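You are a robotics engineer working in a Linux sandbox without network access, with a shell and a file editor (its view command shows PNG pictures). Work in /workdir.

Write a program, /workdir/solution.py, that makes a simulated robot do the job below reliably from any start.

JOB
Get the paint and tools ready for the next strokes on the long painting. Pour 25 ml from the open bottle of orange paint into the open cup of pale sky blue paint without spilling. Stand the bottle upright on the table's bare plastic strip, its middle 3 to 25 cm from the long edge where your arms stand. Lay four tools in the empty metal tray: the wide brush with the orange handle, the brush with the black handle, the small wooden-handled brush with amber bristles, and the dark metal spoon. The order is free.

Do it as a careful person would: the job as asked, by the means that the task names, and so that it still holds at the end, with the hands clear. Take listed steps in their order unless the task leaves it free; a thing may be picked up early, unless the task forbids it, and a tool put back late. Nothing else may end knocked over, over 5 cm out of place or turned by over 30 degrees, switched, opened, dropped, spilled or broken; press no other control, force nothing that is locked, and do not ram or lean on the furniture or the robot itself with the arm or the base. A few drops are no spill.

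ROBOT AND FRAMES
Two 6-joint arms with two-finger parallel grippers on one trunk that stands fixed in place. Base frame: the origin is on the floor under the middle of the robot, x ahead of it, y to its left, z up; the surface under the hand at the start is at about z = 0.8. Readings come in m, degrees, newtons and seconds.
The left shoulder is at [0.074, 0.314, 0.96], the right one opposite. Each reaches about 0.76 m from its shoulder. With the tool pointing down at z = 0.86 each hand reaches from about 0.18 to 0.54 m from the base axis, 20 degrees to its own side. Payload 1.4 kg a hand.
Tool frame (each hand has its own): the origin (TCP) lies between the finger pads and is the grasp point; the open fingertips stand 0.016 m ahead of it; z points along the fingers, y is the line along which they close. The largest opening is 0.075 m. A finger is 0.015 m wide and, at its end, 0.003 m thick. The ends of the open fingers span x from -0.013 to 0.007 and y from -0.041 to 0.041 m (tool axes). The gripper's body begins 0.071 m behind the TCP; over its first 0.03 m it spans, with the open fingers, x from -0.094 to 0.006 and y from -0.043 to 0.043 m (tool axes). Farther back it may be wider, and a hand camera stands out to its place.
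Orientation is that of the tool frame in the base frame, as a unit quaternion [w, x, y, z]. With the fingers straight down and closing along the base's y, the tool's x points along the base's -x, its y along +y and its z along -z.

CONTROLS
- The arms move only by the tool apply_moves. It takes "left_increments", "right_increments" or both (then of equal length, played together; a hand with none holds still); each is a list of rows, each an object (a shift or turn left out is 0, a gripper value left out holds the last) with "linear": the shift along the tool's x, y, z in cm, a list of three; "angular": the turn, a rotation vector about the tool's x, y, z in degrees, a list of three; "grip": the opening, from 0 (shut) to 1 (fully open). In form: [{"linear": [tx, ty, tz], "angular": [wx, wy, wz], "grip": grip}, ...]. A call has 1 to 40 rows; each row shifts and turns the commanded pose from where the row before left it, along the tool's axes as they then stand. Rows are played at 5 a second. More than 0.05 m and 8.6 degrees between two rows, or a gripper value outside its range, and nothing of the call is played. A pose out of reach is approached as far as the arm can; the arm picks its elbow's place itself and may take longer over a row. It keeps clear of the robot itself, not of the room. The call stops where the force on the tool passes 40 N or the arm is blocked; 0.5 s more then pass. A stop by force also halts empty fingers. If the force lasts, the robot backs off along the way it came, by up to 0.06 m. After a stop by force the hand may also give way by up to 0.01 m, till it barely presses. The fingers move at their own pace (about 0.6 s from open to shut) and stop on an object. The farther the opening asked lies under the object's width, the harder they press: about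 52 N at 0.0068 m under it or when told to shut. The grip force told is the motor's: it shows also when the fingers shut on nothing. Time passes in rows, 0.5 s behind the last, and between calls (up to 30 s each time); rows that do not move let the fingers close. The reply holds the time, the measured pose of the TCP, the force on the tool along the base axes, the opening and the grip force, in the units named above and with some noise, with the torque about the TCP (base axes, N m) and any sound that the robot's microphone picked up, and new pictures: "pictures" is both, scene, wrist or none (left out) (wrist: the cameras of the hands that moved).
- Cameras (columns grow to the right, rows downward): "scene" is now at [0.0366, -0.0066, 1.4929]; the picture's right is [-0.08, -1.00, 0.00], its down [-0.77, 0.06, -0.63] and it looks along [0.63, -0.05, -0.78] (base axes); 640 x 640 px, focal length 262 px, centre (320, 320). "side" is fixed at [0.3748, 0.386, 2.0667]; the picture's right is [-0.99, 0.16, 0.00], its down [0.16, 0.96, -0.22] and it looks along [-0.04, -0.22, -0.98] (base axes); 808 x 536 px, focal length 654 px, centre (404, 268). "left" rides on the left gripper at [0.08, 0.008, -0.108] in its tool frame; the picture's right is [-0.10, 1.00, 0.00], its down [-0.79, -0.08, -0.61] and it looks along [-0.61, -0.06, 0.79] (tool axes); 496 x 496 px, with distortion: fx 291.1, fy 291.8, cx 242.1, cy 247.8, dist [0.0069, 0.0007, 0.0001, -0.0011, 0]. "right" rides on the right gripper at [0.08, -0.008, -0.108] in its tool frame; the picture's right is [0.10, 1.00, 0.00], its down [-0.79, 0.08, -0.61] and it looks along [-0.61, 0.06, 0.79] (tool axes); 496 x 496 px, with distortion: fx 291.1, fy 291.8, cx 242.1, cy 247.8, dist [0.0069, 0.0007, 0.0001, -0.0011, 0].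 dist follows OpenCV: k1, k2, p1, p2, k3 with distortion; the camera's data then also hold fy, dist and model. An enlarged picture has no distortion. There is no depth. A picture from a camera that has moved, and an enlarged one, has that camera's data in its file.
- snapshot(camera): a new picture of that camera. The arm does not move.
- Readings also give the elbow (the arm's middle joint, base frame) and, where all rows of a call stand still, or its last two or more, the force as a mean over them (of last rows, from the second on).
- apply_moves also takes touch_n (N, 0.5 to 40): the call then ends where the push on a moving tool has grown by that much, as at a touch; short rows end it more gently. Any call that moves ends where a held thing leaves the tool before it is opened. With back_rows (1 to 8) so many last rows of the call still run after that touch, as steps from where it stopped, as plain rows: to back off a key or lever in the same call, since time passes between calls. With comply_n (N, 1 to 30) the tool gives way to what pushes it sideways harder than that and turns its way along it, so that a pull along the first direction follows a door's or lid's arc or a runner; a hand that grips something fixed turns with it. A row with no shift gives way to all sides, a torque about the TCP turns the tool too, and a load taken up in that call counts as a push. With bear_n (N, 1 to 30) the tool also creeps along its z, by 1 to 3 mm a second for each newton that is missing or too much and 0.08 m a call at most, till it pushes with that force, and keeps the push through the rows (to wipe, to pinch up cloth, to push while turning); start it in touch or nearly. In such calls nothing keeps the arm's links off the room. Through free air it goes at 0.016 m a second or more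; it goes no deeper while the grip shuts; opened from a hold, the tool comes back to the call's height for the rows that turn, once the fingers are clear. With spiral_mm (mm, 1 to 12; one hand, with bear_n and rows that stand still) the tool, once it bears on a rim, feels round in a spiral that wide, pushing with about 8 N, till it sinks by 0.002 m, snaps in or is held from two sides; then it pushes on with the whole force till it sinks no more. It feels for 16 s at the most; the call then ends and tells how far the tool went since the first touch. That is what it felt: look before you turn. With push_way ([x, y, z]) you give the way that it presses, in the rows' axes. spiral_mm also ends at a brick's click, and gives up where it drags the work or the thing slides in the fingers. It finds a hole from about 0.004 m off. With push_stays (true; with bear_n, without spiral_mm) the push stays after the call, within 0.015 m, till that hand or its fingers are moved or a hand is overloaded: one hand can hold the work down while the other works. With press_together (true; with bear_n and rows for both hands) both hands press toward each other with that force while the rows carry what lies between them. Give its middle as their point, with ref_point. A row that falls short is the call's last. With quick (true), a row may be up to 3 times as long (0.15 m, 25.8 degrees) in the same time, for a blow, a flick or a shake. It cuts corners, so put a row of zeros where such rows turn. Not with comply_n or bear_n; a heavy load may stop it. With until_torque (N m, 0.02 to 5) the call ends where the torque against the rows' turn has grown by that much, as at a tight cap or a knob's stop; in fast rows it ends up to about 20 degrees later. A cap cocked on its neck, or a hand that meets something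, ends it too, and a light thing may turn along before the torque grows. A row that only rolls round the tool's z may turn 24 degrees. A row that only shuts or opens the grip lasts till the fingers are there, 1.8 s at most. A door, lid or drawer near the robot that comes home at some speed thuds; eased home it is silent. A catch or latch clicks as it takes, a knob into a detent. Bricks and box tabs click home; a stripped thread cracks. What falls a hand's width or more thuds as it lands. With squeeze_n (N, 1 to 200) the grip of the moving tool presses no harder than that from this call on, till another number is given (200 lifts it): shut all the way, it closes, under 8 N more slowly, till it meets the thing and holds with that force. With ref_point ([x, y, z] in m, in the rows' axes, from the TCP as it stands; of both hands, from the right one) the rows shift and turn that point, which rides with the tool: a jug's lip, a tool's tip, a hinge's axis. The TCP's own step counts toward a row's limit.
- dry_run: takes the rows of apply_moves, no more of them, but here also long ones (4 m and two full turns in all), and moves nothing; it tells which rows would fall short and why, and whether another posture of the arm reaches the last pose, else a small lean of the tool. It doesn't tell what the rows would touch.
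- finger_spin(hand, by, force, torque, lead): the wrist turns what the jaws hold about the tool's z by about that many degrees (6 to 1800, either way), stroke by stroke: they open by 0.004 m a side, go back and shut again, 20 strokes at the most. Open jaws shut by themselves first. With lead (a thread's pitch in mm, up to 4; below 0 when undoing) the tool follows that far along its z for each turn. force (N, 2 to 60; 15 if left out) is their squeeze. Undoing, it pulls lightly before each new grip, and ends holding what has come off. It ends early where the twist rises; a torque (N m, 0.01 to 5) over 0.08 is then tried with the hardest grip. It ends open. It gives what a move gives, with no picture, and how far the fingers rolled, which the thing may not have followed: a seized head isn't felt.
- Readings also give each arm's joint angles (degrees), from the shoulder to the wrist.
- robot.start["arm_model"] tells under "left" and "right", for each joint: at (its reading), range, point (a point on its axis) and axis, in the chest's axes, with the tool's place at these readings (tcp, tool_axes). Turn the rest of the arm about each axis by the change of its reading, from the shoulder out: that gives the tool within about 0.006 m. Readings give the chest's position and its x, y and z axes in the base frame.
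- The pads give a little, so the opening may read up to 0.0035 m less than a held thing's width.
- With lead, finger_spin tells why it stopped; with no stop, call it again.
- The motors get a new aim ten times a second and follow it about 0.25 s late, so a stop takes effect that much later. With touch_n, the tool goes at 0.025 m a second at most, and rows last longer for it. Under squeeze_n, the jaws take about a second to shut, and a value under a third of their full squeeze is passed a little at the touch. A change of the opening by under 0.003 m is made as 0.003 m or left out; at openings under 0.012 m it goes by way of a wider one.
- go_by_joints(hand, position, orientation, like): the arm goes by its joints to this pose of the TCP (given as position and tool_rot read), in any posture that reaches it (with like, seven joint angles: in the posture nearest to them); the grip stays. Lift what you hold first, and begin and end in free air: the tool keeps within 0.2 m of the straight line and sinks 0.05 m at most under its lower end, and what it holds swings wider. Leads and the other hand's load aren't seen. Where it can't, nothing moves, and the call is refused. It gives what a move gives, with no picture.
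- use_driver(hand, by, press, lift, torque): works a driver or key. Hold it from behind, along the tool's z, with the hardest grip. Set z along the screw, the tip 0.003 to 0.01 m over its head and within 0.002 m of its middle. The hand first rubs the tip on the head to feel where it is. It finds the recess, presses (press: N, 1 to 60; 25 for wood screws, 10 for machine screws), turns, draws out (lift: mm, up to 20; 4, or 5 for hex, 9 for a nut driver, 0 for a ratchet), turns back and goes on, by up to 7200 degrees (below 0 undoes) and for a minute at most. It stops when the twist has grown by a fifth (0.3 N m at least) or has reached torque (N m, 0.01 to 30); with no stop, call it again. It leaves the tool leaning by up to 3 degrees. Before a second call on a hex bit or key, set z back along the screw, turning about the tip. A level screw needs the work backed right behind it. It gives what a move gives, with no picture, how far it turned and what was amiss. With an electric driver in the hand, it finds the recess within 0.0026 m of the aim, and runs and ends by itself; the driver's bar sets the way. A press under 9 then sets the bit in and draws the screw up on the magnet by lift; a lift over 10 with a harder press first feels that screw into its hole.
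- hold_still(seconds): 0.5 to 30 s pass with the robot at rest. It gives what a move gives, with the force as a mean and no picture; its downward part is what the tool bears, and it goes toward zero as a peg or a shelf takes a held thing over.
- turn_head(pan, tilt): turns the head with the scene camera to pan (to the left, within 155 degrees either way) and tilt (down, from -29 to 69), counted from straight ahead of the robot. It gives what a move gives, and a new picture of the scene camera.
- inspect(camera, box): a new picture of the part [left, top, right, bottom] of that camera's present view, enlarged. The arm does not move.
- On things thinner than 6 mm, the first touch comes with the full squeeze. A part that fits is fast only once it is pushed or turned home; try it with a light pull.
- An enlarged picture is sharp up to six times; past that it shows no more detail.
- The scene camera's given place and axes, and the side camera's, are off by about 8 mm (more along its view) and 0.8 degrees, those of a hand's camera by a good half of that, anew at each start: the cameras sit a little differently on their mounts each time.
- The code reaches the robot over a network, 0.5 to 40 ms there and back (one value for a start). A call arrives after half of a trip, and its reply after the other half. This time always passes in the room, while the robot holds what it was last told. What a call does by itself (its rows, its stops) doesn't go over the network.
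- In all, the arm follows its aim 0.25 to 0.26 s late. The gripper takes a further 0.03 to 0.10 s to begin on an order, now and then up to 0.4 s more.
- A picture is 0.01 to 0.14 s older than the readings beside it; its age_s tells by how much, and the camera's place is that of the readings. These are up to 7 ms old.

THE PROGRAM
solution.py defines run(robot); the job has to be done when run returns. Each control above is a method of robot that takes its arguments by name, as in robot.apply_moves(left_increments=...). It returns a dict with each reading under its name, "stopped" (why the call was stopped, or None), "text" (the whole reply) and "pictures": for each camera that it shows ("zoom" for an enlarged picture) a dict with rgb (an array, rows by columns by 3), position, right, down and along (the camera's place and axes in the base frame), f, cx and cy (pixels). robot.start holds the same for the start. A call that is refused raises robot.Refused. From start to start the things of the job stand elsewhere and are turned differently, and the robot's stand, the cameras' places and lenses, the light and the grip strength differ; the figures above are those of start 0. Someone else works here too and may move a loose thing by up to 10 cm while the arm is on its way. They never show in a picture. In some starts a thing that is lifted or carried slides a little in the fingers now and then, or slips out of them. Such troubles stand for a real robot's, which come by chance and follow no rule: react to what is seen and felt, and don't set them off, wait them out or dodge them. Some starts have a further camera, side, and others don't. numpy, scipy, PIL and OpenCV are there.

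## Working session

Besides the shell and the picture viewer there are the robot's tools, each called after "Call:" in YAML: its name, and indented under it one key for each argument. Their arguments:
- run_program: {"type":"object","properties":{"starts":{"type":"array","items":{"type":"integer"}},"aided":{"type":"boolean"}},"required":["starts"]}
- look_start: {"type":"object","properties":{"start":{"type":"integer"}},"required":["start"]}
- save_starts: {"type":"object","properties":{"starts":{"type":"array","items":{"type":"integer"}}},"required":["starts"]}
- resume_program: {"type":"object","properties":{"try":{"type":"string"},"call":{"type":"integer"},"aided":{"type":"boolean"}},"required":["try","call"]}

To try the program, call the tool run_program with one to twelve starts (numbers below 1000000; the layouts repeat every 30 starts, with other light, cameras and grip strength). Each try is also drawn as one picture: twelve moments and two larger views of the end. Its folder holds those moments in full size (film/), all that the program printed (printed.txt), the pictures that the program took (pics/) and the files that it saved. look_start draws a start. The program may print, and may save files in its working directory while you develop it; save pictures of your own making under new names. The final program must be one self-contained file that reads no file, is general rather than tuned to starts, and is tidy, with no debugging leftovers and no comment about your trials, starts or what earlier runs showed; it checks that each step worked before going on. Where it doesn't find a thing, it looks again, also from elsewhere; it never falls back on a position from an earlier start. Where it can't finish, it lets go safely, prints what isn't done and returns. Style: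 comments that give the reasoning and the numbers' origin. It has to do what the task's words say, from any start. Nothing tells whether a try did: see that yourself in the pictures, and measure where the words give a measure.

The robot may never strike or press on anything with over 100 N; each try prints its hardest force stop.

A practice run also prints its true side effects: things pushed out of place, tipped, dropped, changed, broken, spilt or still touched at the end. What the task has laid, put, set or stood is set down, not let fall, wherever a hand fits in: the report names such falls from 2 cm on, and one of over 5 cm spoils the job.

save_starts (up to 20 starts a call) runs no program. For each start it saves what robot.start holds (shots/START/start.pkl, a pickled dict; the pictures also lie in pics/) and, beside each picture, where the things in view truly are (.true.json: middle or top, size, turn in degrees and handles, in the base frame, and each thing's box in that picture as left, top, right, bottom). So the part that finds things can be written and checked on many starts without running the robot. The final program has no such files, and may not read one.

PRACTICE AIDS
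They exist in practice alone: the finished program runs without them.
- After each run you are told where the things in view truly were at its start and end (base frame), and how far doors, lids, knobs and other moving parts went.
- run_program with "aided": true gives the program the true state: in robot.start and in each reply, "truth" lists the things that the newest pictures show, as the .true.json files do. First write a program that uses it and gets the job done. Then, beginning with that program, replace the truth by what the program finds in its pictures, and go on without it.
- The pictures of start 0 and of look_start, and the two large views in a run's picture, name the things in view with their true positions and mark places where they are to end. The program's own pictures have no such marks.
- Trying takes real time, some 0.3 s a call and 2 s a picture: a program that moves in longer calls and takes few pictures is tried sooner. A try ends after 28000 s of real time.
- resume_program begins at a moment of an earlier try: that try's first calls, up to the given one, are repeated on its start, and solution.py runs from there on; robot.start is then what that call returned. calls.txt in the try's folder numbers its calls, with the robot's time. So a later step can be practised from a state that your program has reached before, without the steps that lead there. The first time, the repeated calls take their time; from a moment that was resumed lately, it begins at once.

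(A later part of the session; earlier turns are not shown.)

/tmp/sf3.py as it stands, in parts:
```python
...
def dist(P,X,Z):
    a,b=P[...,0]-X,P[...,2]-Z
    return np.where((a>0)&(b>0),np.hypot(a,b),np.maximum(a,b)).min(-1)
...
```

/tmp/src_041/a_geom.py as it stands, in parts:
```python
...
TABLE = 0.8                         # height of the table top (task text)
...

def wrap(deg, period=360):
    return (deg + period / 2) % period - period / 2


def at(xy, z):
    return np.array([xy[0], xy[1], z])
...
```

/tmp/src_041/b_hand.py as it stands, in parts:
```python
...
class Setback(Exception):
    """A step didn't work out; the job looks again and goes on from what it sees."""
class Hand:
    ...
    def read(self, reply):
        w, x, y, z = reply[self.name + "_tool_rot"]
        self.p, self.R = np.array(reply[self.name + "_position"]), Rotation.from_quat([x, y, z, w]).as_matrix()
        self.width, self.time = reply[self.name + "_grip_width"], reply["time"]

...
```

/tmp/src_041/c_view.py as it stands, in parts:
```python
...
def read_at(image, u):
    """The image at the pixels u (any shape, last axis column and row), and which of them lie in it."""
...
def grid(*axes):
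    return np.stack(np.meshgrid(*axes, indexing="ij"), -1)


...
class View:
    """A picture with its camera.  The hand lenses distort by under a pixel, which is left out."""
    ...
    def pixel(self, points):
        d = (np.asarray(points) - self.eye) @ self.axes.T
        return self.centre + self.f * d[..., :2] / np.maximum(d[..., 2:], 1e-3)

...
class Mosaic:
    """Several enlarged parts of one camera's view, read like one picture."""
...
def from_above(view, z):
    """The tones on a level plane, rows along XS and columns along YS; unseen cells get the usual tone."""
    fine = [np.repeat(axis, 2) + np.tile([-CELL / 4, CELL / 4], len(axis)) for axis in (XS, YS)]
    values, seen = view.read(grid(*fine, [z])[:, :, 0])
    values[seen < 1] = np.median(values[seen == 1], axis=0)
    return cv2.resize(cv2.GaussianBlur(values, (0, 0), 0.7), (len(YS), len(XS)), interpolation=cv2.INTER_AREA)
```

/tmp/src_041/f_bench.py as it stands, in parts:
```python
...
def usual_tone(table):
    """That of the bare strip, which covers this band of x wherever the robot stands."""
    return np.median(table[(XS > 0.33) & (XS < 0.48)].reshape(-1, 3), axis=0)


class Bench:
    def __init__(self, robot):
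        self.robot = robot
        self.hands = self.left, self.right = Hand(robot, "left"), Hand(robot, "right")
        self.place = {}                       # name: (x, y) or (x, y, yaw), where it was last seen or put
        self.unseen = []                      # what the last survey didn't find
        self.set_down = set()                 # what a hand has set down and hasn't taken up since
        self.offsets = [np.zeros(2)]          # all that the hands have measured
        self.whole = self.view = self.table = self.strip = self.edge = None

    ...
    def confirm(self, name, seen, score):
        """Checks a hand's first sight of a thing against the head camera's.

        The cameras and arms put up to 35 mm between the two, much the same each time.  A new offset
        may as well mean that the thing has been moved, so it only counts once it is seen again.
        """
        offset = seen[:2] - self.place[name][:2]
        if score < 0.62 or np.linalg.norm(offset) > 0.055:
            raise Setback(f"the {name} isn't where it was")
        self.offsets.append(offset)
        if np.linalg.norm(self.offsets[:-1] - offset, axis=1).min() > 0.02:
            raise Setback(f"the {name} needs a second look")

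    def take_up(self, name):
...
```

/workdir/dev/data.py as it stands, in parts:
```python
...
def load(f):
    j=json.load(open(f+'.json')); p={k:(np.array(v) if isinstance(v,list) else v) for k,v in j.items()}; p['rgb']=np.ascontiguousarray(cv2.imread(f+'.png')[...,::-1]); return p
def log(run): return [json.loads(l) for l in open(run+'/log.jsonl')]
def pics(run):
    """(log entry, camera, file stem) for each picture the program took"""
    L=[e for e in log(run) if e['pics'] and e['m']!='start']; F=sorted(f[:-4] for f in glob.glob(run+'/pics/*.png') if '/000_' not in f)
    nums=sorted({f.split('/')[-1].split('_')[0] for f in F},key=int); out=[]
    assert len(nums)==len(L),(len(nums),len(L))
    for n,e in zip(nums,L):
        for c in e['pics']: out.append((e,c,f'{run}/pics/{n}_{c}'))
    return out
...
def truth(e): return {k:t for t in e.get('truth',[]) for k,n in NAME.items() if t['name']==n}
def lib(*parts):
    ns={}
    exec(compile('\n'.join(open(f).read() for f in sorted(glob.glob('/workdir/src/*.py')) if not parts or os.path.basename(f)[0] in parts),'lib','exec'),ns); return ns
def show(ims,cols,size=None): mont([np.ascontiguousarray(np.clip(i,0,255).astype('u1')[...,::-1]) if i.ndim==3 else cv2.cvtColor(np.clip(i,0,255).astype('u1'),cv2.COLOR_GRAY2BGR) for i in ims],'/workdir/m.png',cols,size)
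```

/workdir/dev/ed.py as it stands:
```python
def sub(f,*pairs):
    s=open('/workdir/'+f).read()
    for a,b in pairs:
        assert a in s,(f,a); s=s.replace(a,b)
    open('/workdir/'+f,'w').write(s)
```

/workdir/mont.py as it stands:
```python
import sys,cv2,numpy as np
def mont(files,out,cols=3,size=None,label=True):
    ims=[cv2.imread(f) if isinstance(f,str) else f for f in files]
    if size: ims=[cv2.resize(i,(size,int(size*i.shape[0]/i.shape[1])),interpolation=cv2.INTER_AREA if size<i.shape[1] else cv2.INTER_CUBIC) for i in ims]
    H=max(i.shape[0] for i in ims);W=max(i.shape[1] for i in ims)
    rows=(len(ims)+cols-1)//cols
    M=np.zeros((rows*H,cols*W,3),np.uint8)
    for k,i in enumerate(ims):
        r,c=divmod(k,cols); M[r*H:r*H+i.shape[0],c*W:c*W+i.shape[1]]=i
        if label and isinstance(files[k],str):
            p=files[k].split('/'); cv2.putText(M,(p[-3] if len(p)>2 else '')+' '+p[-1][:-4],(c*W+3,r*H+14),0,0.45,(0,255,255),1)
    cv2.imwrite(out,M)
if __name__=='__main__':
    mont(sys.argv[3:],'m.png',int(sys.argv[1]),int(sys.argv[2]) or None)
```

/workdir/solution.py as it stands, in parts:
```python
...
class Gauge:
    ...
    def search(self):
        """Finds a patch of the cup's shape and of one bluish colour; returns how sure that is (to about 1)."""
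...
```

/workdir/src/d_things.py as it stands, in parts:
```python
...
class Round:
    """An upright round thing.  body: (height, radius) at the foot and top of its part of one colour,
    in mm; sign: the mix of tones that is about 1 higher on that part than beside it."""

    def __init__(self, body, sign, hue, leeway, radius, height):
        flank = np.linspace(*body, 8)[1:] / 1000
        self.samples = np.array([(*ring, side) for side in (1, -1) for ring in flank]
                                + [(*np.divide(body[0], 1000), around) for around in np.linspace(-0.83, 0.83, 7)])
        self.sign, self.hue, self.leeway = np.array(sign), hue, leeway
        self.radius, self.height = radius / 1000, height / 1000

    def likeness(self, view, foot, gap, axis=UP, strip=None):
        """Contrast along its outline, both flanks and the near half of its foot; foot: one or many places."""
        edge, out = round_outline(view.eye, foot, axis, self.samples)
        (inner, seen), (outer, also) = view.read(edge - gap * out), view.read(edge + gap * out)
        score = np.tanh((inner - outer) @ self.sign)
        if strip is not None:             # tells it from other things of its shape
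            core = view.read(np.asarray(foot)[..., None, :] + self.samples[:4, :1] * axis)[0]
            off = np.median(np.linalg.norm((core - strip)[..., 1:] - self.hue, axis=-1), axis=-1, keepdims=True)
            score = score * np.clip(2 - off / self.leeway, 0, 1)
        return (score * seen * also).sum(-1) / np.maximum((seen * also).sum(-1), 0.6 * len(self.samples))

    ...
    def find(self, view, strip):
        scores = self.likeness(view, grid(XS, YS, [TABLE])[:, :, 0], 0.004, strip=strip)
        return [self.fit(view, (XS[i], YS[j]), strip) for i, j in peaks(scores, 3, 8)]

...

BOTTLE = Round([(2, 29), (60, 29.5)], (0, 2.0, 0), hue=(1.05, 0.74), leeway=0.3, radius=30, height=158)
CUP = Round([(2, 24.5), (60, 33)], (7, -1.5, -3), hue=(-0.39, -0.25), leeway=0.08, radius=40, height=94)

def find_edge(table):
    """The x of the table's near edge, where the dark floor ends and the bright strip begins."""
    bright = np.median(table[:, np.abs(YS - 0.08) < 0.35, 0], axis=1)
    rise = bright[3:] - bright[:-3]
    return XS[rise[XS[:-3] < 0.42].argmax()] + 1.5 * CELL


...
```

```bash
cd /workdir && cut -c1-200 runs/041_start55/notes.txt
```

```text
  12.2 #10 locate tray.94 bo.87 wi.93 bl.90 sm.93 sp.82 cup.83 unseen () cap None
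  12.2 #10 NEXT wide brush (r -0.036 0 30 0 tray) [0.436 0.077 0.338] TRUE [0.421, 0.065, 0.809] y0.0 t2
  26.3 #12   spot ([ 0.427  0.084 -2.257] 0.928)
  28.5 #15   spot ([ 0.432  0.08  -2.403] 0.881)
  43.7 #33   taken 0.024 [-3.521  2.548  0.   ] TRUE [0.43, 0.063, 0.844] y0.0 t2
  48.9 #38   over [ 0.442 -0.152  0.5  ] 0 0.024 TRUE [0.436, -0.155, 0.851] y3.0 t3
  61.8 #54   put TRUE [0.445, -0.15, 0.813] y5.0 t3
  66.0 #58 locate tray.94 bo.87 wi.87 bl.91 sm.93 sp.84 cup.82 unseen () cap [0.406 0.456]
  66.0 #58 NEXT black brush (r -0.012 0 10 0 tray) [ 0.429  0.012 -0.854] TRUE [0.41, 0.002, 0.81] y-1.0 t4
  66.0 #58 !! FAKE tray
  79.7 #61   spot ([ 0.417  0.019 -3.82 ] 0.908)
  81.8 #64   spot ([ 0.419  0.013 -4.084] 0.918)
  97.8 #83   taken 0.021 [-9.957  0.523  0.   ] TRUE [0.405, 0.002, 0.855] y0.0 t8
 106.1 #91 locate tray.94 wi.87 sm.93 sp.84 unseen () cap [0.406 0.456]
 115.0 #94   over [ 0.43  -0.201  0.   ] 0 0.021 TRUE [0.407, -0.206, 0.857] y4.0 t6
 127.2 #109   put TRUE [0.41, -0.204, 0.814] y4.0 t4
 130.9 #113 locate tray.94 bo.87 wi.88 bl.86 sm.93 sp.84 cup.81 unseen () cap [0.406 0.456]
 130.9 #113 NEXT small brush (r -0.008 0 10 0 tray) [  0.508  -0.431 -44.719] TRUE [0.489, -0.437, 0.804] y-45.0 t1
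 130.9 #113 NEXT small brush (r -0.008 0 10 0 tray) [  0.476  -0.464 -44.719] TRUE [0.489, -0.437, 0.804] y-45.0 t1
 130.9 #113 !! FAKE small brush [-0.032 -0.033  0.   ]
 141.3 #116   spot ([  0.501  -0.448 -47.018] 0.904)
 141.3 #116   !! confirm the small brush needs a second look
 141.3 #116   !! take the small brush needs a second look
 144.7 #120 locate tray.94 bo.87 wi.88 bl.86 sm.93 sp.84 cup.81 unseen () cap [0.406 0.456]
 144.7 #120 NEXT spoon (l -0.012 180 30 0 tray) [  0.349   0.25  152.846] TRUE [0.333, 0.237, 0.803] y-27.0 t4
 144.7 #120 NEXT spoon (l -0.012 180 20 0 tray) [  0.339   0.189 152.846] TRUE [0.333, 0.237, 0.803] y-27.0 t4
 144.7 #120 !! FAKE spoon [-0.011 -0.061  0.   ]
 155.2 #122   spot ([  0.353   0.219 152.572] 0.836)
 156.8 #124   spot ([  0.35    0.223 151.751] 0.829)
 167.7 #137   taken 0.010 [11.24  34.609  0.   ] TRUE [0.327, 0.241, 0.851] y-28.0 t5
 172.2 #140   over [  0.403  -0.104 180.   ] 10 0.010 TRUE [0.398, -0.046, 0.842] y1.0 t5
 185.2 #156   put TRUE [0.399, -0.048, 0.803] y1.0 t4
 191.0 #160 locate tray.95 bo.87 wi.87 bl.86 sm.93 sp.85 cup.95 unseen () cap [0.406 0.456]
 191.0 #160 NEXT small brush (r -0.008 0 10 0 tray) [  0.509  -0.431 -44.705] TRUE [0.489, -0.437, 0.804] y-45.0 t1
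 201.6 #162   spot ([  0.499  -0.444 -47.454] 0.905)
 203.8 #165   spot ([  0.495  -0.447 -47.896] 0.882)
 220.0 #184   taken 0.018 [-13.771 -16.2     0.   ] TRUE [0.484, -0.434, 0.858] y-45.0 t3
 225.1 #188   over [ 0.477 -0.233 -0.5  ] 0 0.017 TRUE [0.452, -0.253, 0.852] y2.0 t2
 238.0 #204   put TRUE [0.454, -0.254, 0.808] y3.0 t4
 241.8 #208 locate tray.95 bo.87 wi.88 bl.86 sm.92 sp.87 cup.95 unseen () cap [0.406 0.456]
 241.8 #208 NEXT bottle  [0.522 0.277] TRUE [0.506, 0.261, 0.879] y-163.0 t0
 241.8 #208 NEXT bottle  [0.46  0.344] TRUE [0.506, 0.261, 0.879] y-163.0 t0
 241.8 #208 !! FAKE bottle [-0.062  0.066]
 252.0 #211   bottle [39.774  5.857 30.959] 0.201 TRUE [0.506, 0.261, 0.879] y-163.0 t0
 252.0 #211   !! take the bottle isn't where it was
 252.0 #211   !! run the bottle isn't where it was
 255.4 #215 locate tray.95 bo.87 wi.88 bl.86 sm.92 sp.87 cup.95 unseen () cap [0.406 0.456]
 255.4 #215 NEXT spoon (r -0.012 180 10 12 tray) [   0.418   -0.037 -178.76 ] TRUE [0.399, -0.048, 0.803] y1.0 t4
 267.7 #218   spot ([   0.406   -0.031 -181.684] 0.865)
 269.1 #220   spot ([   0.402   -0.036 -181.892] 0.854)
 282.6 #237   !! take the fingers didn't close on the spoon
 289.7 #242 locate tray.94 bo.87 wi.88 bl.87 sm.92 sp.86 cup.93 unseen () cap [0.406 0.456]
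 289.7 #242 NEXT spoon (l -0.012 180 30 0 tray) [   0.418   -0.026 -194.56 ] TRUE [0.399, -0.036, 0.803] y-15.0 t4
 301.8 #244   spot ([   0.363   -0.044 -212.217] 0.532)
 301.8 #244   !! confirm the spoon isn't where it was
 301.8 #244   !! take the spoon isn't where it was
 307.6 #248 locate tray.94 bo.87 wi.88 bl.86 sm.92 sp.86 cup.95 unseen () cap [0.406 0.456]
 307.6 #248 NEXT spoon (r -0.012 180 30 0 tray) [   0.418   -0.026 -194.593] TRUE [0.399, -0.036, 0.803] y-15.0 t4
 321.2 #252   spot ([   0.407   -0.02  -196.945] 0.874)
 322.6 #254   spot ([   0.408   -0.024 -197.276] 0.914)
 335.9 #270   taken 0.009 [-10.474   2.405   0.   ] TRUE [0.393, -0.037, 0.843] y-14.0 t6
 339.6 #275   over [  0.403  -0.106 180.   ] 0 0.009 TRUE [0.382, -0.113, 0.848] y3.0 t7
 353.3 #292   put TRUE [0.391, -0.111, 0.807] y-2.0 t4
 357.8 #296 locate tray.93 bo.87 wi.87 bl.86 sm.90 sp.84 cup.95 unseen () cap [0.406 0.456]
 357.8 #296 NEXT bottle  [0.522 0.277] TRUE [0.506, 0.261, 0.879] y-163.0 t0
 357.8 #296 !! FAKE cup [-0.075 -0.01 ]
 368.6 #299   bottle [-25.679 -45.845  26.224] 0.945 TRUE [0.506, 0.261, 0.879] y-163.0 t0
 376.4 #307   bottle [ 1.997 -6.501  2.305] 0.953 TRUE [0.506, 0.261, 0.879] y-163.0 t0
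 378.9 #310   bottle [-6.79   2.836 -0.419] 0.931 TRUE [0.506, 0.261, 0.879] y-163.0 t0
 381.9 #313   taken 0.057 (69 0.085 0.002) [-19.232 -14.901  28.109]
 385.9 #318   SLID (62.378 0.085 0.002) TRUE [0.505, 0.259, 0.916] y-162.0 t2 0
 392.6 #324   cup [ 4.917 -1.767] 0.000 TRUE [0.481, 0.148, 0.847] y17.0 t0
 392.6 #324   line_up 40 False [-19.232 -14.901  28.109]
 399.2 #329 locate cup.96 unseen () cap [0.406 0.456]
 407.8 #334   cup [0.278 1.619] 0.932 TRUE [0.481, 0.148, 0.847] y17.0 t0
 407.8 #334   bottle [-4.272 19.368  6.217] 0.939 TRUE [0.472, 0.215, 1.002] y151.0 t41
 407.8 #334   line_up 40 True [-15.173 -34.746  21.49 ]
 415.5 #338   search 0.820
 415.5 #340   zero True [ 3.885 -3.427  1.96  -0.008] 62.100
 420.0 #346   cup [0.287 1.439] 0.944 TRUE [0.481, 0.148, 0.847] y17.0 t0
 420.0 #346   bottle [ 2.013 -0.791  1.666] 0.937 TRUE [0.478, 0.204, 0.97] y156.0 t54
 420.0 #346   line_up 52 True [-18.323 -35.146  18.305]
 468.5 #465   pour 54.0:0.0 55.5:0.4 57.0:0.4 58.5:0.4 60.0:0.4 61.5:0.4 63.0:0.0 64.5:0.4 66.0:0.0 66.6:0.4 67.2:0.0 67.8:0.4 68.4:0.4 69.0:0.0 69.6:0.4 70.2:0.0 70.8:0.4 71.4:0.0 72.0:0.4 72.6:0.4 7
 471.5 #470   pour 62.6:25.4 62.6:25.8 62.6:25.8
 478.4 #472   stand 0.268 ([0.403 0.045] -36.637) 0.990
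 503.0 #493   stood TRUE [0.387, 0.046, 0.879] y175.0 t0
 503.0 #493   swings 62/81/11/8 61/82/10/7 61/83/9/8 61/80/9/8 61/81/9/8 62/81/9/8 62/81/10/8 61/82/9/8 62/82/9/8 62/81/9/8 62/81/10/8 62/81/9/8 62/82/9/8 62/81/9/8 62/81/9/8 63/81/9/8 61/82/10/8 62/8
 507.2 #497 locate tray.93 bo.84 wi.87 bl.86 sm.90 sp.84 unseen () cap [0.406 0.456]
 507.2 #497 NEXT None  None 
 507.2 #497 END 
```

```bash
cd /workdir && cat > /tmp/a3.py <<'E'
from data import *
last=None
for e in log('runs/041_start55'):
    t=truth(e).get('cup')
    if t and (t['centre'],t['yaw'])!=last:
        last=(t['centre'],t['yaw']); print(e['n'],e['time'],e['tag'],last,e['left_position'],e['right_position'])
E
./py /tmp/a3.py
cat > /tmp/a4.py <<'E'
from data import *
exec(open('/tmp/a2.py').read().split("print(len(rows))")[0])
for r in rows:
    d=np.median(r[3][[3,4,5,6]])
    if d>0.26 or r[2]<0.75: print(r[0],r[1],round(r[2],2),r[3].round(2))
E
./py /tmp/a4.py
```

```text
0 0.0  ([0.471, 0.156, 0.847], -2.0) [0.3047, 0.3012, 0.8808] [0.3983, -0.3009, 0.885]
138 171.5 carry spoon ([0.481, 0.148, 0.847], 17.0) [0.4226, -0.0653, 0.8706] [0.1436, -0.529, 0.9965]
runs/017_start0 [0.5326 0.4542] 0.74 [0.1  0.09 0.08 0.03 0.04 0.03 0.03 0.04 0.03 0.05 0.03 0.05 0.04 0.02 0.21]
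runs/017_start0 [0.5339 0.4555] 0.75 [0.11 0.09 0.06 0.05 0.05 0.06 0.06 0.04 0.06 0.05 0.06 0.05 0.05 0.06 0.74]
runs/018_start0 [0.5326 0.4543] 0.74 [0.1  0.09 0.08 0.03 0.04 0.03 0.03 0.04 0.03 0.05 0.04 0.05 0.04 0.02 0.21]
runs/022_start11 [0.3631 0.4723] 0.59 [1.37 1.37 1.37 1.2  0.15 0.03 0.06 0.06 0.06 0.06 0.05 0.07 0.06 0.04 0.04]
runs/022_start24 [0.3983 0.0352] 0.81 [0.28 0.28 0.26 0.24 0.27 0.28 0.26 0.23 0.22 0.21 0.2  0.21 0.19 0.17 0.17]
runs/022_start8 [0.4248 0.3826] 0.71 [0.09 0.07 0.11 0.09 0.08 0.14 0.14 0.2  0.12 0.08 0.13 0.1  0.15 1.21 1.27]
runs/023_start11 [0.3524 0.2891] 0.1 [1.33 1.33 1.33 1.32 1.13 0.76 0.66 0.55 0.59 0.59 0.59 0.6  0.59 0.54 0.57]
runs/024_start27 [0.4686 0.4363] 0.08 [0.16 0.17 0.19 0.18 0.13 0.14 0.14 0.09 0.11 0.1  0.1  0.09 0.09 0.06 0.05]
runs/024_start33 [0.5306 0.2664] 0.71 [0.04 0.08 0.02 0.03 0.03 0.05 0.01 0.02 0.06 0.01 0.02 0.02 0.03 0.03 0.32]
runs/024_start33 [0.4122 0.0559] 0.7 [0.21 0.2  0.19 0.19 0.17 0.16 0.64 1.37 1.38 1.39 1.36 1.46 1.45 1.56 1.53]
runs/024_start35 [0.4055 0.1124] 0.78 [0.27 0.24 0.23 0.25 0.26 0.27 0.28 0.26 0.26 0.25 0.26 0.24 0.65 1.5  1.51]
runs/024_start49 [0.3679 0.4071] 0.17 [1.36 1.33 1.02 0.76 0.7  0.69 0.71 0.7  0.7  0.7  0.7  0.7  0.69 0.68 0.67]
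runs/027_start27 [0.4684 0.4359] 0.07 [0.17 0.17 0.19 0.19 0.14 0.15 0.14 0.1  0.12 0.1  0.1  0.09 0.11 0.07 0.06]
runs/027_start44 [0.3876 0.0634] 0.77 [0.3  0.29 0.28 0.27 0.25 0.26 0.27 0.22 0.22 0.21 0.18 0.23 1.04 1.32 1.33]
runs/029_start27 [0.4685 0.4359] 0.07 [0.17 0.18 0.19 0.19 0.13 0.14 0.14 0.11 0.12 0.1  0.1  0.09 0.11 0.06 0.05]
```

```bash
cd /workdir && cat > /tmp/e1.py <<'E'
from ed import sub
sub('src/d_things.py',
('''    """An upright round thing.  body: (height, radius) at the foot and top of its part of one colour,
    in mm; sign: the mix of tones that is about 1 higher on that part than beside it."""

    def __init__(self, body, sign, hue, leeway, radius, height):''',
'''    """An upright round thing; lengths in mm.

    body: (height, radius) at the foot and top of its part of one colour; sign: the mix of tones that
    is about 1 higher on that part than beside it; core: the stretch of its axis that shows its hue.
    """

    def __init__(self, body, sign, core, hue, leeway, radius, height):'''),
('''        self.sign, self.hue, self.leeway = np.array(sign), hue, leeway
''','''        self.sign, self.core, self.hue, self.leeway = np.array(sign), np.linspace(*core, 4)[:, None] / 1000, hue, leeway
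'''),
('self.samples[:4, :1] * axis','self.core * axis'),
('''BOTTLE = Round([(2, 29), (60, 29.5)], (0, 2.0, 0), hue''','''# Seen from above, the bottle's label would cover its axis from 25 mm up.
BOTTLE = Round([(2, 29), (60, 29.5)], (0, 2.0, 0), core=(-15, 0), hue'''),
('(7, -1.5, -3), hue','(7, -1.5, -3), core=(10, 35), hue'))
sub('src/f_bench.py',
('''        self.offsets = [np.zeros(2)]          # all that the hands have measured
''','''        self.offsets = [np.zeros(2)]          # those that the hands have measured and that count
        self.doubted = {}                     # name: an offset that was seen only once
'''),
('''        self.offsets.append(offset)
        if np.linalg.norm(self.offsets[:-1] - offset, axis=1).min() > 0.02:
            raise Setback(f"the {name} needs a second look")
''','''        if min(math.dist(offset, known) for known in (*self.offsets, self.doubted.pop(name, (0, 0)))) > 0.02:
            self.doubted[name] = offset
            raise Setback(f"the {name} needs a second look")
        self.offsets.append(offset)
'''),
("so it only counts once it is seen again.","so it only counts once that thing shows it again."))
E
./py /tmp/e1.py && cat > /tmp/a5.py <<'E'
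from data import *
globals().update(lib())
out=[]
for run in sorted(glob.glob('runs/*')):
    if not os.path.exists(run+'/log.jsonl'): continue
    try: P=pics(run)
    except Exception as e: continue
    allS=[(e,f) for e,c,f in P if c=='zoom' and e['tag']=='survey']
    if len(allS)<6: continue
    for grp in (allS[:3],allS[-3:]):
        T=[truth(e).get('bottle') for e,f in grp]; T=[t for t in T if t]
        if not T or T[0].get('tilt',0)>5: continue
        m=Mosaic([View(load(f)) for e,f in grp]); s=usual_tone(from_above(m,TABLE+0.008))
        F=BOTTLE.find(m,s); c=np.array(T[0]['centre'][:2])
        good=max([sc for p,sc in F if np.linalg.norm(p-c)<0.04],default=0); bad=max([sc for p,sc in F if np.linalg.norm(p-c)>=0.04],default=0)
        out.append((good,bad))
        if good<0.78 or bad>0.55: print(run,c,round(good,2),round(bad,2))
print(len(out),np.percentile(out,[0,5,50,95,100],axis=0))
E
time ./py /tmp/a5.py; python3 -m pyflakes <(cat src/*.py) 2>&1 | head
```

```text
runs/020_start10 [0.535 0.343] 0.89 0.61
runs/020_start3 [0.525 0.261] 0.93 0.64
runs/022_start11 [0.374 0.452] 0.85 0.55
runs/022_start13 [0.479 0.34 ] 0.9 0.68
runs/022_start13 [0.41  0.078] 0.84 0.64
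runs/022_start21 [0.523 0.407] 0 0.9
runs/023_start24 [0.435 0.235] 0.84 0.57
runs/024_start25 [0.506 0.261] 0.86 0.66
runs/024_start27 [0.467 0.433] 0.92 0.59
runs/024_start38 [0.415 0.385] 0.9 0.64
runs/027_start27 [0.467 0.433] 0.92 0.56
runs/027_start38 [0.415 0.385] 0.9 0.6
runs/027_start40 [0.446 0.08 ] 0.85 0.67
runs/027_start41 [0.374 0.452] 0.89 0.58
runs/027_start42 [0.376 0.402] 0.9 0.63
runs/027_start44 [0.385 0.047] 0.77 0.17
runs/029_start27 [0.467 0.433] 0.92 0.55
runs/029_start38 [0.415 0.385] 0.9 0.61
runs/029_start40 [0.445 0.084] 0.85 0.65
runs/040_start46 [0.443 0.424] 0.89 0.68
runs/040_start46 [0.407 0.096] 0.75 0.44
runs/041_start52 [0.39  0.441] 0.87 0.6
runs/041_start55 [0.506 0.261] 0.87 0.68
93 [[0.     0.    ]
 [0.8059 0.    ]
 [0.8843 0.3565]
 [0.9211 0.6652]
 [0.9321 0.897 ]]
python3.13: No module named pyflakes
real	1m9.721s
user	2m1.364s
sys	0m5.150s
```

```bash
cd /workdir && cat > /tmp/a6.py <<'E'
from data import *
globals().update(lib())
ims=[]
for run,which in (('runs/022_start21',0),('runs/022_start21',1),('runs/041_start55',0),('runs/040_start46',0),('runs/040_start46',1)):
    P=pics(run); allS=[(e,f) for e,c,f in P if c=='zoom' and e['tag']=='survey']
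    grp=allS[-3:] if which else allS[:3]
    T=[truth(e).get('bottle') for e,f in grp]; T=[t for t in T if t]
    m=Mosaic([View(load(f)) for e,f in grp]); s=usual_tone(from_above(m,TABLE+0.008))
    for core in ((-15,0),(10,35)):
        BOTTLE.core=np.linspace(*core,4)[:,None]/1000
        print(run,which,core,T[0]['centre'],[(p.round(3),round(sc,2)) for p,sc in BOTTLE.find(m,s)])
E
./py /tmp/a6.py
```

```text
runs/022_start21 0 (-15, 0) [0.523, 0.407, 0.879] [(array([0.56 , 0.432]), 0.9), (array([0.59 , 0.458]), 0.44), (array([0.447, 0.171]), 0.2)]
runs/022_start21 0 (10, 35) [0.523, 0.407, 0.879] [(array([0.56 , 0.432]), 0.9), (array([0.431, 0.164]), 0.15), (array([0.56 , 0.432]), 0.9)]
runs/022_start21 1 (-15, 0) [0.388, 0.42, 0.879] [(array([0.42 , 0.443]), 0.88), (array([ 0.338, -0.081]), 0.48), (array([0.453, 0.489]), 0.45)]
runs/022_start21 1 (10, 35) [0.388, 0.42, 0.879] [(array([0.42 , 0.443]), 0.88), (array([ 0.338, -0.081]), 0.0), (array([0.424, 0.481]), 0.22)]
runs/041_start55 0 (-15, 0) [0.506, 0.261, 0.879] [(array([0.522, 0.277]), 0.87), (array([0.562, 0.297]), 0.68), (array([0.351, 0.091]), 0.18)]
runs/041_start55 0 (10, 35) [0.506, 0.261, 0.879] [(array([0.522, 0.277]), 0.87), (array([0.427, 0.066]), 0.11), (array([0.522, 0.277]), 0.87)]
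runs/040_start46 0 (-15, 0) [0.443, 0.424, 0.879] [(array([0.444, 0.424]), 0.89), (array([0.473, 0.46 ]), 0.68), (array([0.333, 0.173]), 0.27)]
runs/040_start46 0 (10, 35) [0.443, 0.424, 0.879] [(array([0.444, 0.424]), 0.89), (array([0.402, 0.145]), 0.16), (array([0.333, 0.173]), 0.0)]
runs/040_start46 1 (-15, 0) [0.407, 0.096, 0.879] [(array([0.406, 0.095]), 0.75), (array([ 0.486, -0.135]), 0.0), (array([ 0.343, -0.085]), 0.44)]
runs/040_start46 1 (10, 35) [0.407, 0.096, 0.879] [(array([0.406, 0.095]), 0.75), (array([ 0.407, -0.076]), 0.3), (array([ 0.459, -0.133]), 0.0)]
```

```bash
cd /workdir && cat src/*.py > solution.py && python3 - <<'E'
import ast,collections,re
src=open('solution.py').read(); t=ast.parse(src)
loads=collections.Counter()
for n in ast.walk(t):
    if isinstance(n,ast.Name) and isinstance(n.ctx,ast.Load): loads[n.id]+=1
    if isinstance(n,ast.Attribute) and isinstance(n.ctx,ast.Load): loads[n.attr]+=1
for n in ast.walk(t):
    if isinstance(n,(ast.FunctionDef,ast.ClassDef)) and not loads[n.name] and not n.name.startswith('__'): print('def',n.name)
    if isinstance(n,ast.Attribute) and isinstance(n.ctx,ast.Store) and not loads[n.attr]: print('attr',n.attr)
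    if isinstance(n,(ast.Import,ast.ImportFrom)):
        for a in n.names:
            if not loads[a.asname or a.name]: print('import',a.name)
    if isinstance(n,ast.FunctionDef):
        L={m.id for m in ast.walk(n) if isinstance(m,ast.Name) and isinstance(m.ctx,ast.Load)}
        for m in ast.walk(n):
            if isinstance(m,ast.Name) and isinstance(m.ctx,ast.Store) and m.id not in L and m.id!='_': print('local',n.name,m.id)
        for a in n.args.args:
            if a.arg not in L and a.arg!='self': print('arg',n.name,a.arg)
for n in t.body:
    if isinstance(n,ast.Assign):
        for m in ast.walk(n.targets[0]):
            if isinstance(m,ast.Name) and not loads[m.id]: print('const',m.id)
print(len(src.splitlines()),max(map(len,src.splitlines())),sum(len(l)>120 for l in src.splitlines()))
print([l for l in src.splitlines() if re.search(r'truth|open\(|trial|debug|practice',l)])
E
rm -rf /tmp/src_042; cp -r src /tmp/src_042
```

```text
def wrap
1620 133 25
[]
```

```bash
cd /workdir && cat > /tmp/e2.py <<'E'
from ed import sub
sub('src/a_geom.py',('''def wrap(deg, period=360):
    return (deg + period / 2) % period - period / 2


''',''))
E
./py /tmp/e2.py; cat src/*.py > solution.py; python3 -c "import solution"; rm -rf /tmp/src_042; cp -r src /tmp/src_042
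```

```text
(no output)
```

Call:
run_program:
  starts: [56,57,58,59,60,61]

```text
start 56: the program ran to its end; ended at 357 s after 410 calls; force stops 0; side effects: none; picture: runs/042_start56/film.png
truly, at the start (base frame, m): orange squeeze bottle middle [0.439, 0.365, 0.879], turned -74.0 degrees; sky blue paint cup middle [0.479, 0.168, 0.847], turned -2.0 degrees; bare front strip top [0.36, 0.031, 0.8], turned -90.0 degrees; wide orange brush middle [0.358, 0.081, 0.809], turned 179.0 degrees; metal drip tray middle [0.375, -0.18, 0.811], turned 0.0 degrees; black mop brush middle [0.371, -0.014, 0.81], turned 0.0 degrees; small amber brush middle [0.371, -0.37, 0.804], turned 166.0 degrees; old spoon middle [0.359, 0.263, 0.803], turned 94.0 degrees; orange nozzle tip middle [0.35, 0.45, 0.851], turned -90.0 degrees; orange nozzle cap middle [0.35, 0.45, 0.826], turned -90.0 degrees; sky blue cup lid middle [0.43, 0.55, 0.803], turned -90.0 degrees; canvas riser middle [0.68, -0.242, 0.83], turned -76.0 degrees; aqua cup lid middle [0.623, 0.563, 0.886], turned 10.0 degrees; aqua paint cup middle [0.623, 0.563, 0.843], turned 10.0 degrees; viridian cup lid middle [0.669, 0.482, 0.898], turned -50.0 degrees; viridian paint cup middle [0.669, 0.481, 0.849], turned -50.0 degrees
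truly, at the end (base frame, m): orange squeeze bottle middle [0.353, 0.019, 0.879], turned -149.0 degrees; sky blue paint cup middle [0.479, 0.168, 0.847], turned -2.0 degrees; bare front strip top [0.36, 0.031, 0.8], turned -90.0 degrees; wide orange brush middle [0.371, -0.162, 0.813], turned 177.0 degrees; metal drip tray middle [0.377, -0.184, 0.811], turned 0.0 degrees; black mop brush middle [0.36, -0.215, 0.814], turned -3.0 degrees; small amber brush middle [0.338, -0.254, 0.808], turned 176.0 degrees; old spoon middle [0.409, -0.116, 0.807], turned 179.0 degrees; orange nozzle cap middle [0.35, 0.45, 0.826], turned -90.0 degrees; sky blue cup lid middle [0.43, 0.55, 0.803], turned -90.0 degrees
truly, parts that move: mint flip top turns from 0 (shut) to 130 (open) degrees: -0 at the start, -0 to -0 on the way, -0 at the end; spray trigger turns from 0 (shut) to 20 (open) degrees: -0 at the start, -0 to -0 on the way, -0 at the end; teal nozzle tip turns from 0 (shut) to 130 (open) degrees: -0 at the start, -0 to -0 on the way, -0 at the end
Poured 25.0 ml.

start 57: the program ran to its end; ended at 423 s after 449 calls; force stops 0; side effects: none; picture: runs/042_start57/film.png
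truly, at the start (base frame, m): orange squeeze bottle middle [0.467, 0.433, 0.879], turned 131.0 degrees; sky blue paint cup middle [0.583, 0.278, 0.847], turned -2.0 degrees; bare front strip top [0.46, 0.131, 0.8], turned -90.0 degrees; wide orange brush middle [0.436, 0.176, 0.809], turned -171.0 degrees; metal drip tray middle [0.475, -0.08, 0.811], turned 0.0 degrees; black mop brush middle [0.471, 0.086, 0.81], turned 0.0 degrees; small amber brush middle [0.417, -0.306, 0.804], turned -128.0 degrees; old spoon middle [0.429, 0.285, 0.803], turned 16.0 degrees; orange nozzle tip middle [0.45, 0.55, 0.851], turned -90.0 degrees; orange nozzle cap middle [0.45, 0.55, 0.826], turned -90.0 degrees; sky blue cup lid middle [0.53, 0.65, 0.803], turned -90.0 degrees; canvas riser middle [0.78, -0.142, 0.83], turned -76.0 degrees
truly, at the end (base frame, m): orange squeeze bottle middle [0.439, 0.327, 0.879], turned 114.0 degrees; sky blue paint cup middle [0.583, 0.278, 0.847], turned -2.0 degrees; bare front strip top [0.46, 0.131, 0.8], turned -90.0 degrees; wide orange brush middle [0.474, -0.063, 0.813], turned 178.0 degrees; metal drip tray middle [0.475, -0.083, 0.811], turned 0.0 degrees; black mop brush middle [0.467, -0.111, 0.814], turned -6.0 degrees; small amber brush middle [0.437, -0.141, 0.808], turned -180.0 degrees; old spoon middle [0.434, -0.008, 0.807], turned -5.0 degrees; orange nozzle cap middle [0.45, 0.55, 0.826], turned -90.0 degrees; sky blue cup lid middle [0.53, 0.65, 0.803], turned -90.0 degrees
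truly, parts that move: teal nozzle tip turns from 0 (shut) to 130 (open) degrees: -0 at the start, -0 to -0 on the way, -0 at the end
the wide brush needs a second look
the black brush needs a second look
the small brush needs a second look
the spoon needs a second look
Poured 24.0 ml.

start 58: the program ran to its end; ended at 331 s after 363 calls; force stops 0; side effects: none; picture: runs/042_start58/film.png
truly, at the start (base frame, m): orange squeeze bottle middle [0.411, 0.366, 0.879], turned 146.0 degrees; sky blue paint cup middle [0.52, 0.16, 0.847], turned -90.0 degrees; bare front strip top [0.41, 0.031, 0.8], turned -90.0 degrees; wide orange brush middle [0.421, 0.065, 0.809], turned 0.0 degrees; metal drip tray middle [0.425, -0.18, 0.811], turned 0.0 degrees; black mop brush middle [0.448, -0.021, 0.81], turned 1.0 degrees; small amber brush middle [0.431, -0.417, 0.804], turned -160.0 degrees; old spoon middle [0.362, 0.213, 0.803], turned -36.0 degrees; orange nozzle cap middle [0.4, 0.45, 0.826], turned -90.0 degrees; sky blue cup lid middle [0.48, 0.55, 0.803], turned -90.0 degrees; canvas riser middle [0.73, -0.242, 0.83], turned -76.0 degrees; aqua cup lid middle [0.673, 0.563, 0.886], turned 10.0 degrees; aqua paint cup middle [0.673, 0.563, 0.843], turned 10.0 degrees; viridian cup lid middle [0.719, 0.482, 0.898], turned -50.0 degrees; viridian paint cup middle [0.719, 0.481, 0.849], turned -50.0 degrees; mint paint bottle middle [0.747, 0.576, 0.881], turned -70.0 degrees
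truly, at the end (base frame, m): orange squeeze bottle middle [0.411, 0.019, 0.879], turned 38.0 degrees; sky blue paint cup middle [0.52, 0.16, 0.847], turned -90.0 degrees; bare front strip top [0.41, 0.031, 0.8], turned -90.0 degrees; wide orange brush middle [0.438, -0.153, 0.813], turned 6.0 degrees; metal drip tray middle [0.426, -0.174, 0.811], turned 0.0 degrees; black mop brush middle [0.411, -0.202, 0.814], turned 6.0 degrees; small amber brush middle [0.452, -0.242, 0.808], turned -176.0 degrees; old spoon middle [0.393, -0.117, 0.807], turned -2.0 degrees; orange nozzle cap middle [0.4, 0.45, 0.826], turned -90.0 degrees; sky blue cup lid middle [0.48, 0.55, 0.803], turned -90.0 degrees
truly, parts that move: mint flip top turns from 0 (shut) to 130 (open) degrees: -0 at the start, -0 to -0 on the way, -0 at the end; spray trigger turns from 0 (shut) to 20 (open) degrees: -0 at the start, -0 to -0 on the way, -0 at the end; teal nozzle tip turns from 0 (shut) to 130 (open) degrees: -0 at the start, -0 to -0 on the way, -0 at the end
Poured 24.5 ml.

start 59: the program ran to its end; ended at 338 s after 406 calls; force stops 0; side effects: none; picture: runs/042_start59/film.png
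truly, at the start (base frame, m): orange squeeze bottle middle [0.461, 0.418, 0.879], turned 42.0 degrees; sky blue paint cup middle [0.475, 0.262, 0.847], turned -93.0 degrees; bare front strip top [0.36, 0.131, 0.8], turned -90.0 degrees; wide orange brush middle [0.333, 0.172, 0.809], turned -176.0 degrees; metal drip tray middle [0.375, -0.08, 0.811], turned 0.0 degrees; black mop brush middle [0.371, 0.086, 0.81], turned 0.0 degrees; small amber brush middle [0.362, -0.309, 0.804], turned 145.0 degrees; old spoon middle [0.316, 0.28, 0.803], turned -159.0 degrees; orange nozzle tip middle [0.35, 0.55, 0.851], turned -90.0 degrees; orange nozzle cap middle [0.35, 0.55, 0.826], turned -90.0 degrees; sky blue cup lid middle [0.43, 0.65, 0.803], turned -90.0 degrees; canvas riser middle [0.68, -0.142, 0.83], turned -76.0 degrees; aqua cup lid middle [0.623, 0.663, 0.886], turned 10.0 degrees; aqua paint cup middle [0.623, 0.663, 0.843], turned 10.0 degrees; viridian cup lid middle [0.669, 0.582, 0.898], turned -50.0 degrees; viridian paint cup middle [0.669, 0.581, 0.849], turned -50.0 degrees
truly, at the end (base frame, m): orange squeeze bottle middle [0.364, 0.121, 0.879], turned -25.0 degrees; sky blue paint cup middle [0.475, 0.262, 0.847], turned -93.0 degrees; bare front strip top [0.36, 0.131, 0.8], turned -90.0 degrees; wide orange brush middle [0.372, -0.068, 0.813], turned 180.0 degrees; metal drip tray middle [0.377, -0.078, 0.811], turned 0.0 degrees; black mop brush middle [0.36, -0.112, 0.814], turned 1.0 degrees; small amber brush middle [0.337, -0.146, 0.808], turned 179.0 degrees; old spoon middle [0.375, -0.018, 0.807], turned -177.0 degrees; orange nozzle cap middle [0.35, 0.55, 0.826], turned -90.0 degrees; sky blue cup lid middle [0.43, 0.65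, 0.803], turned -90.0 degrees
truly, parts that move: spray trigger turns from 0 (shut) to 20 (open) degrees: -0 at the start, -0 to -0 on the way, -0 at the end; teal nozzle tip turns from 0 (shut) to 130 (open) degrees: -0 at the start, -0 to -0 on the way, -0 at the end
Poured 24.9 ml.

start 60: the program ran to its end; ended at 341 s after 358 calls; force stops 0; side effects: none; picture: runs/042_start60/film.png
truly, at the start (base frame, m): orange squeeze bottle middle [0.539, 0.444, 0.879], turned 92.0 degrees; sky blue paint cup middle [0.52, 0.21, 0.847], turned -90.0 degrees; bare front strip top [0.41, 0.081, 0.8], turned -90.0 degrees; wide orange brush middle [0.417, 0.127, 0.809], turned 177.0 degrees; metal drip tray middle [0.425, -0.13, 0.811], turned 0.0 degrees; black mop brush middle [0.421, 0.036, 0.81], turned 0.0 degrees; small amber brush middle [0.428, -0.35, 0.804], turned -25.0 degrees; old spoon middle [0.343, 0.254, 0.803], turned -130.0 degrees; orange nozzle tip middle [0.4, 0.5, 0.851], turned -90.0 degrees; orange nozzle cap middle [0.4, 0.5, 0.826], turned -90.0 degrees; sky blue cup lid middle [0.48, 0.6, 0.803], turned -90.0 degrees; canvas riser middle [0.73, -0.192, 0.83], turned -76.0 degrees; aqua cup lid middle [0.673, 0.613, 0.886], turned 10.0 degrees; aqua paint cup middle [0.673, 0.613, 0.843], turned 10.0 degrees; viridian cup lid middle [0.719, 0.532, 0.898], turned -50.0 degrees; viridian paint cup middle [0.719, 0.531, 0.849], turned -50.0 degrees
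truly, at the end (base frame, m): orange squeeze bottle middle [0.4, 0.064, 0.879], turned 36.0 degrees; sky blue paint cup middle [0.52, 0.21, 0.847], turned -90.0 degrees; bare front strip top [0.41, 0.081, 0.8], turned -90.0 degrees; wide orange brush middle [0.43, -0.119, 0.813], turned 178.0 degrees; metal drip tray middle [0.427, -0.124, 0.811], turned -1.0 degrees; black mop brush middle [0.412, -0.159, 0.814], turned -4.0 degrees; small amber brush middle [0.39, -0.193, 0.808], turned -3.0 degrees; old spoon middle [0.388, -0.074, 0.807], turned 176.0 degrees; orange nozzle cap middle [0.4, 0.5, 0.826], turned -90.0 degrees; sky blue cup lid middle [0.48, 0.6, 0.803], turned -90.0 degrees
truly, parts that move: spray trigger turns from 0 (shut) to 20 (open) degrees: -0 at the start, -0 to -0 on the way, -0 at the end; teal nozzle tip turns from 0 (shut) to 130 (open) degrees: -0 at the start, -0 to -0 on the way, -0 at the end
Poured 24.6 ml.

start 61: the program ran to its end; ended at 333 s after 374 calls; force stops 0; side effects: none; picture: runs/042_start61/film.png
truly, at the start (base frame, m): orange squeeze bottle middle [0.45, 0.386, 0.879], turned -46.0 degrees; sky blue paint cup middle [0.52, 0.26, 0.847], turned -90.0 degrees; bare front strip top [0.41, 0.131, 0.8], turned -90.0 degrees; wide orange brush middle [0.421, 0.165, 0.809], turned 0.0 degrees; metal drip tray middle [0.409, -0.057, 0.811], turned -179.0 degrees; black mop brush middle [0.421, 0.086, 0.81], turned 0.0 degrees; small amber brush middle [0.377, -0.305, 0.804], turned -168.0 degrees; old spoon middle [0.355, 0.287, 0.803], turned 8.0 degrees; orange nozzle tip middle [0.4, 0.55, 0.851], turned -90.0 degrees; orange nozzle cap middle [0.4, 0.55, 0.826], turned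 -90.0 degrees; sky blue cup lid middle [0.48, 0.65, 0.803], turned -90.0 degrees; canvas riser middle [0.73, -0.142, 0.83], turned -76.0 degrees; aqua cup lid middle [0.673, 0.663, 0.886], turned 10.0 degrees; aqua paint cup middle [0.673, 0.663, 0.843], turned 10.0 degrees
truly, at the end (base frame, m): orange squeeze bottle middle [0.393, 0.126, 0.879], turned -105.0 degrees; sky blue paint cup middle [0.52, 0.26, 0.847], turned -90.0 degrees; bare front strip top [0.41, 0.131, 0.8], turned -90.0 degrees; wide orange brush middle [0.413, -0.044, 0.813], turned -7.0 degrees; metal drip tray middle [0.409, -0.062, 0.811], turned -179.0 degrees; black mop brush middle [0.406, -0.099, 0.814], turned -2.0 degrees; small amber brush middle [0.376, -0.13, 0.808], turned 177.0 degrees; old spoon middle [0.412, -0.004, 0.807], turned 4.0 degrees; orange nozzle cap middle [0.4, 0.55, 0.826], turned -90.0 degrees; sky blue cup lid middle [0.48, 0.65, 0.803], turned -90.0 degrees
truly, parts that move: teal nozzle tip turns from 0 (shut) to 130 (open) degrees: -0 at the start, -0 to -0 on the way, -0 at the end
Poured 24.6 ml.
```

View /workdir/runs/042_start56/film.png

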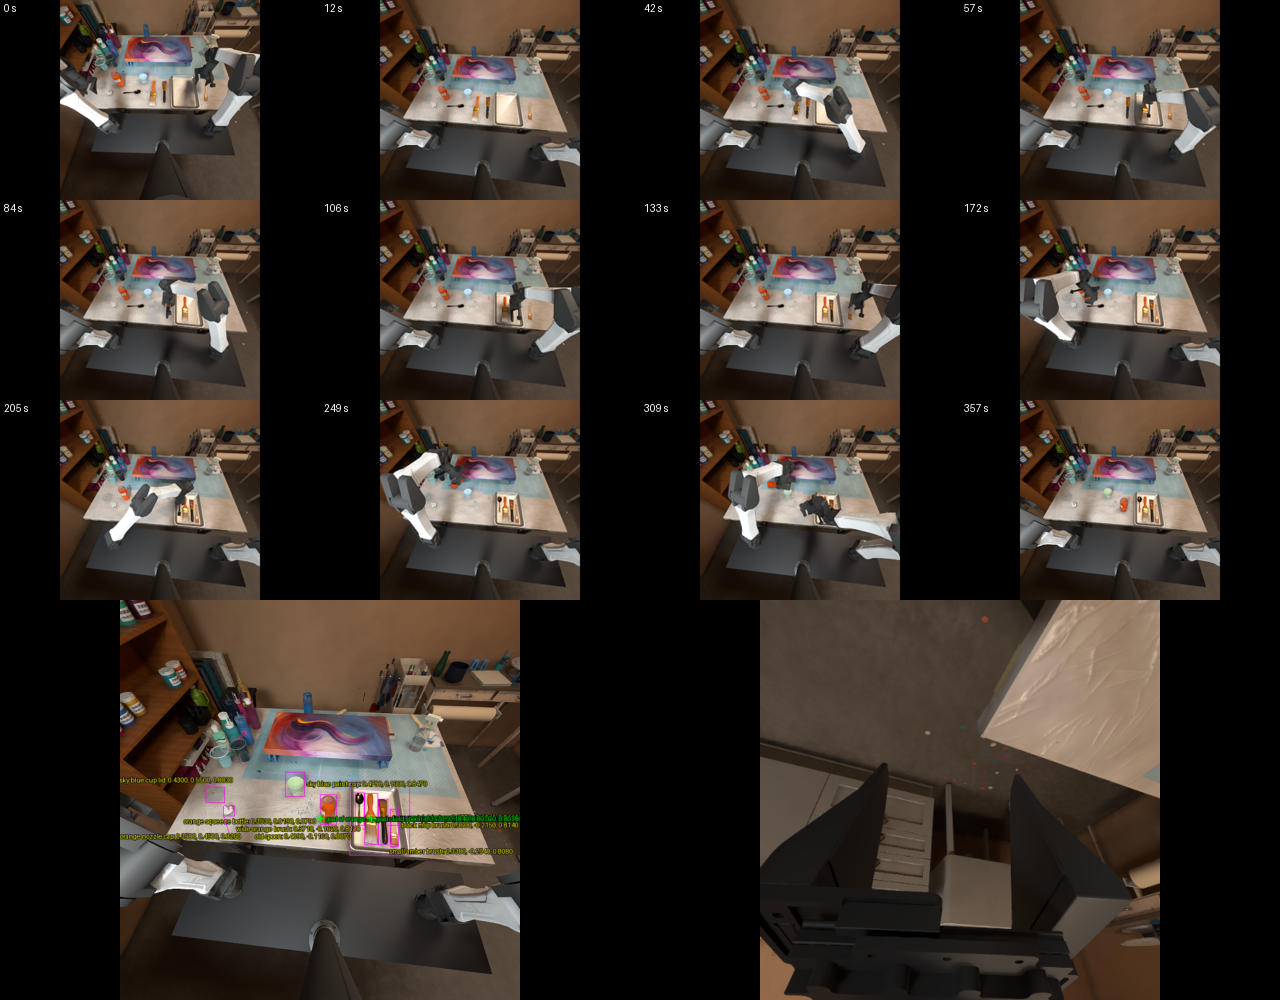

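```bash
cd /workdir && ls runs/042_start56 runs/042_start56/film; ls runs/042_start56/pics | tail -8; tail -3 runs/042_start56/calls.txt | cut -c1-200
```

```text
runs/042_start56:
calls.txt
film
film.png
pics
printed.txt
solution.py

runs/042_start56/film:
00_0s.png
01_12s.png
02_42s.png
03_57s.png
04_84s.png
05_106s.png
06_133s.png
07_172s.png
08_205s.png
09_249s.png
10_309s.png
11_357s.png
420_left.json
420_left.png
443_zoom.json
443_zoom.png
444_zoom.json
444_zoom.png
445_zoom.json
445_zoom.png
408 357.4 s inspect
409 357.4 s inspect
410 357.4 s inspect
```

```bash
cd /workdir && cat > /tmp/end.py <<'E'
from data import *
globals().update(lib('a','b','c','d'))
ims=[]
for run in sys.argv[1:]:
    F=sorted(glob.glob(run+'/pics/*_zoom.png'),key=lambda f:int(os.path.basename(f).split('_')[0]))[-3:]
    V=[View(load(f[:-4])) for f in F]
    t=from_above(Mosaic(V),TABLE+0.008); e=find_edge(t)
    xs=np.arange(e+0.36,e-0.03,-0.00125); ys=np.arange(0.48,-0.32,-0.00125)
    P=grid(xs,ys,[0.805])[:,:,0]; im=np.zeros(P.shape,'f4'); seen=np.zeros(P.shape[:2],bool)
    for v in V:
        val,ins=read_at(v.rgb,v.pixel(P)); m=ins&~seen; im[m]=val[m]; seen|=ins
    im=im.astype('u1'); cv2.putText(im,run[5:],(5,18),0,0.6,(0,0,0),2); ims.append(im)
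h=min(i.shape[0] for i in ims); w=min(i.shape[1] for i in ims)
show([i[:h,:w] for i in ims],2)
E
./py /tmp/end.py runs/042_start*
```

```text
(no output)
```

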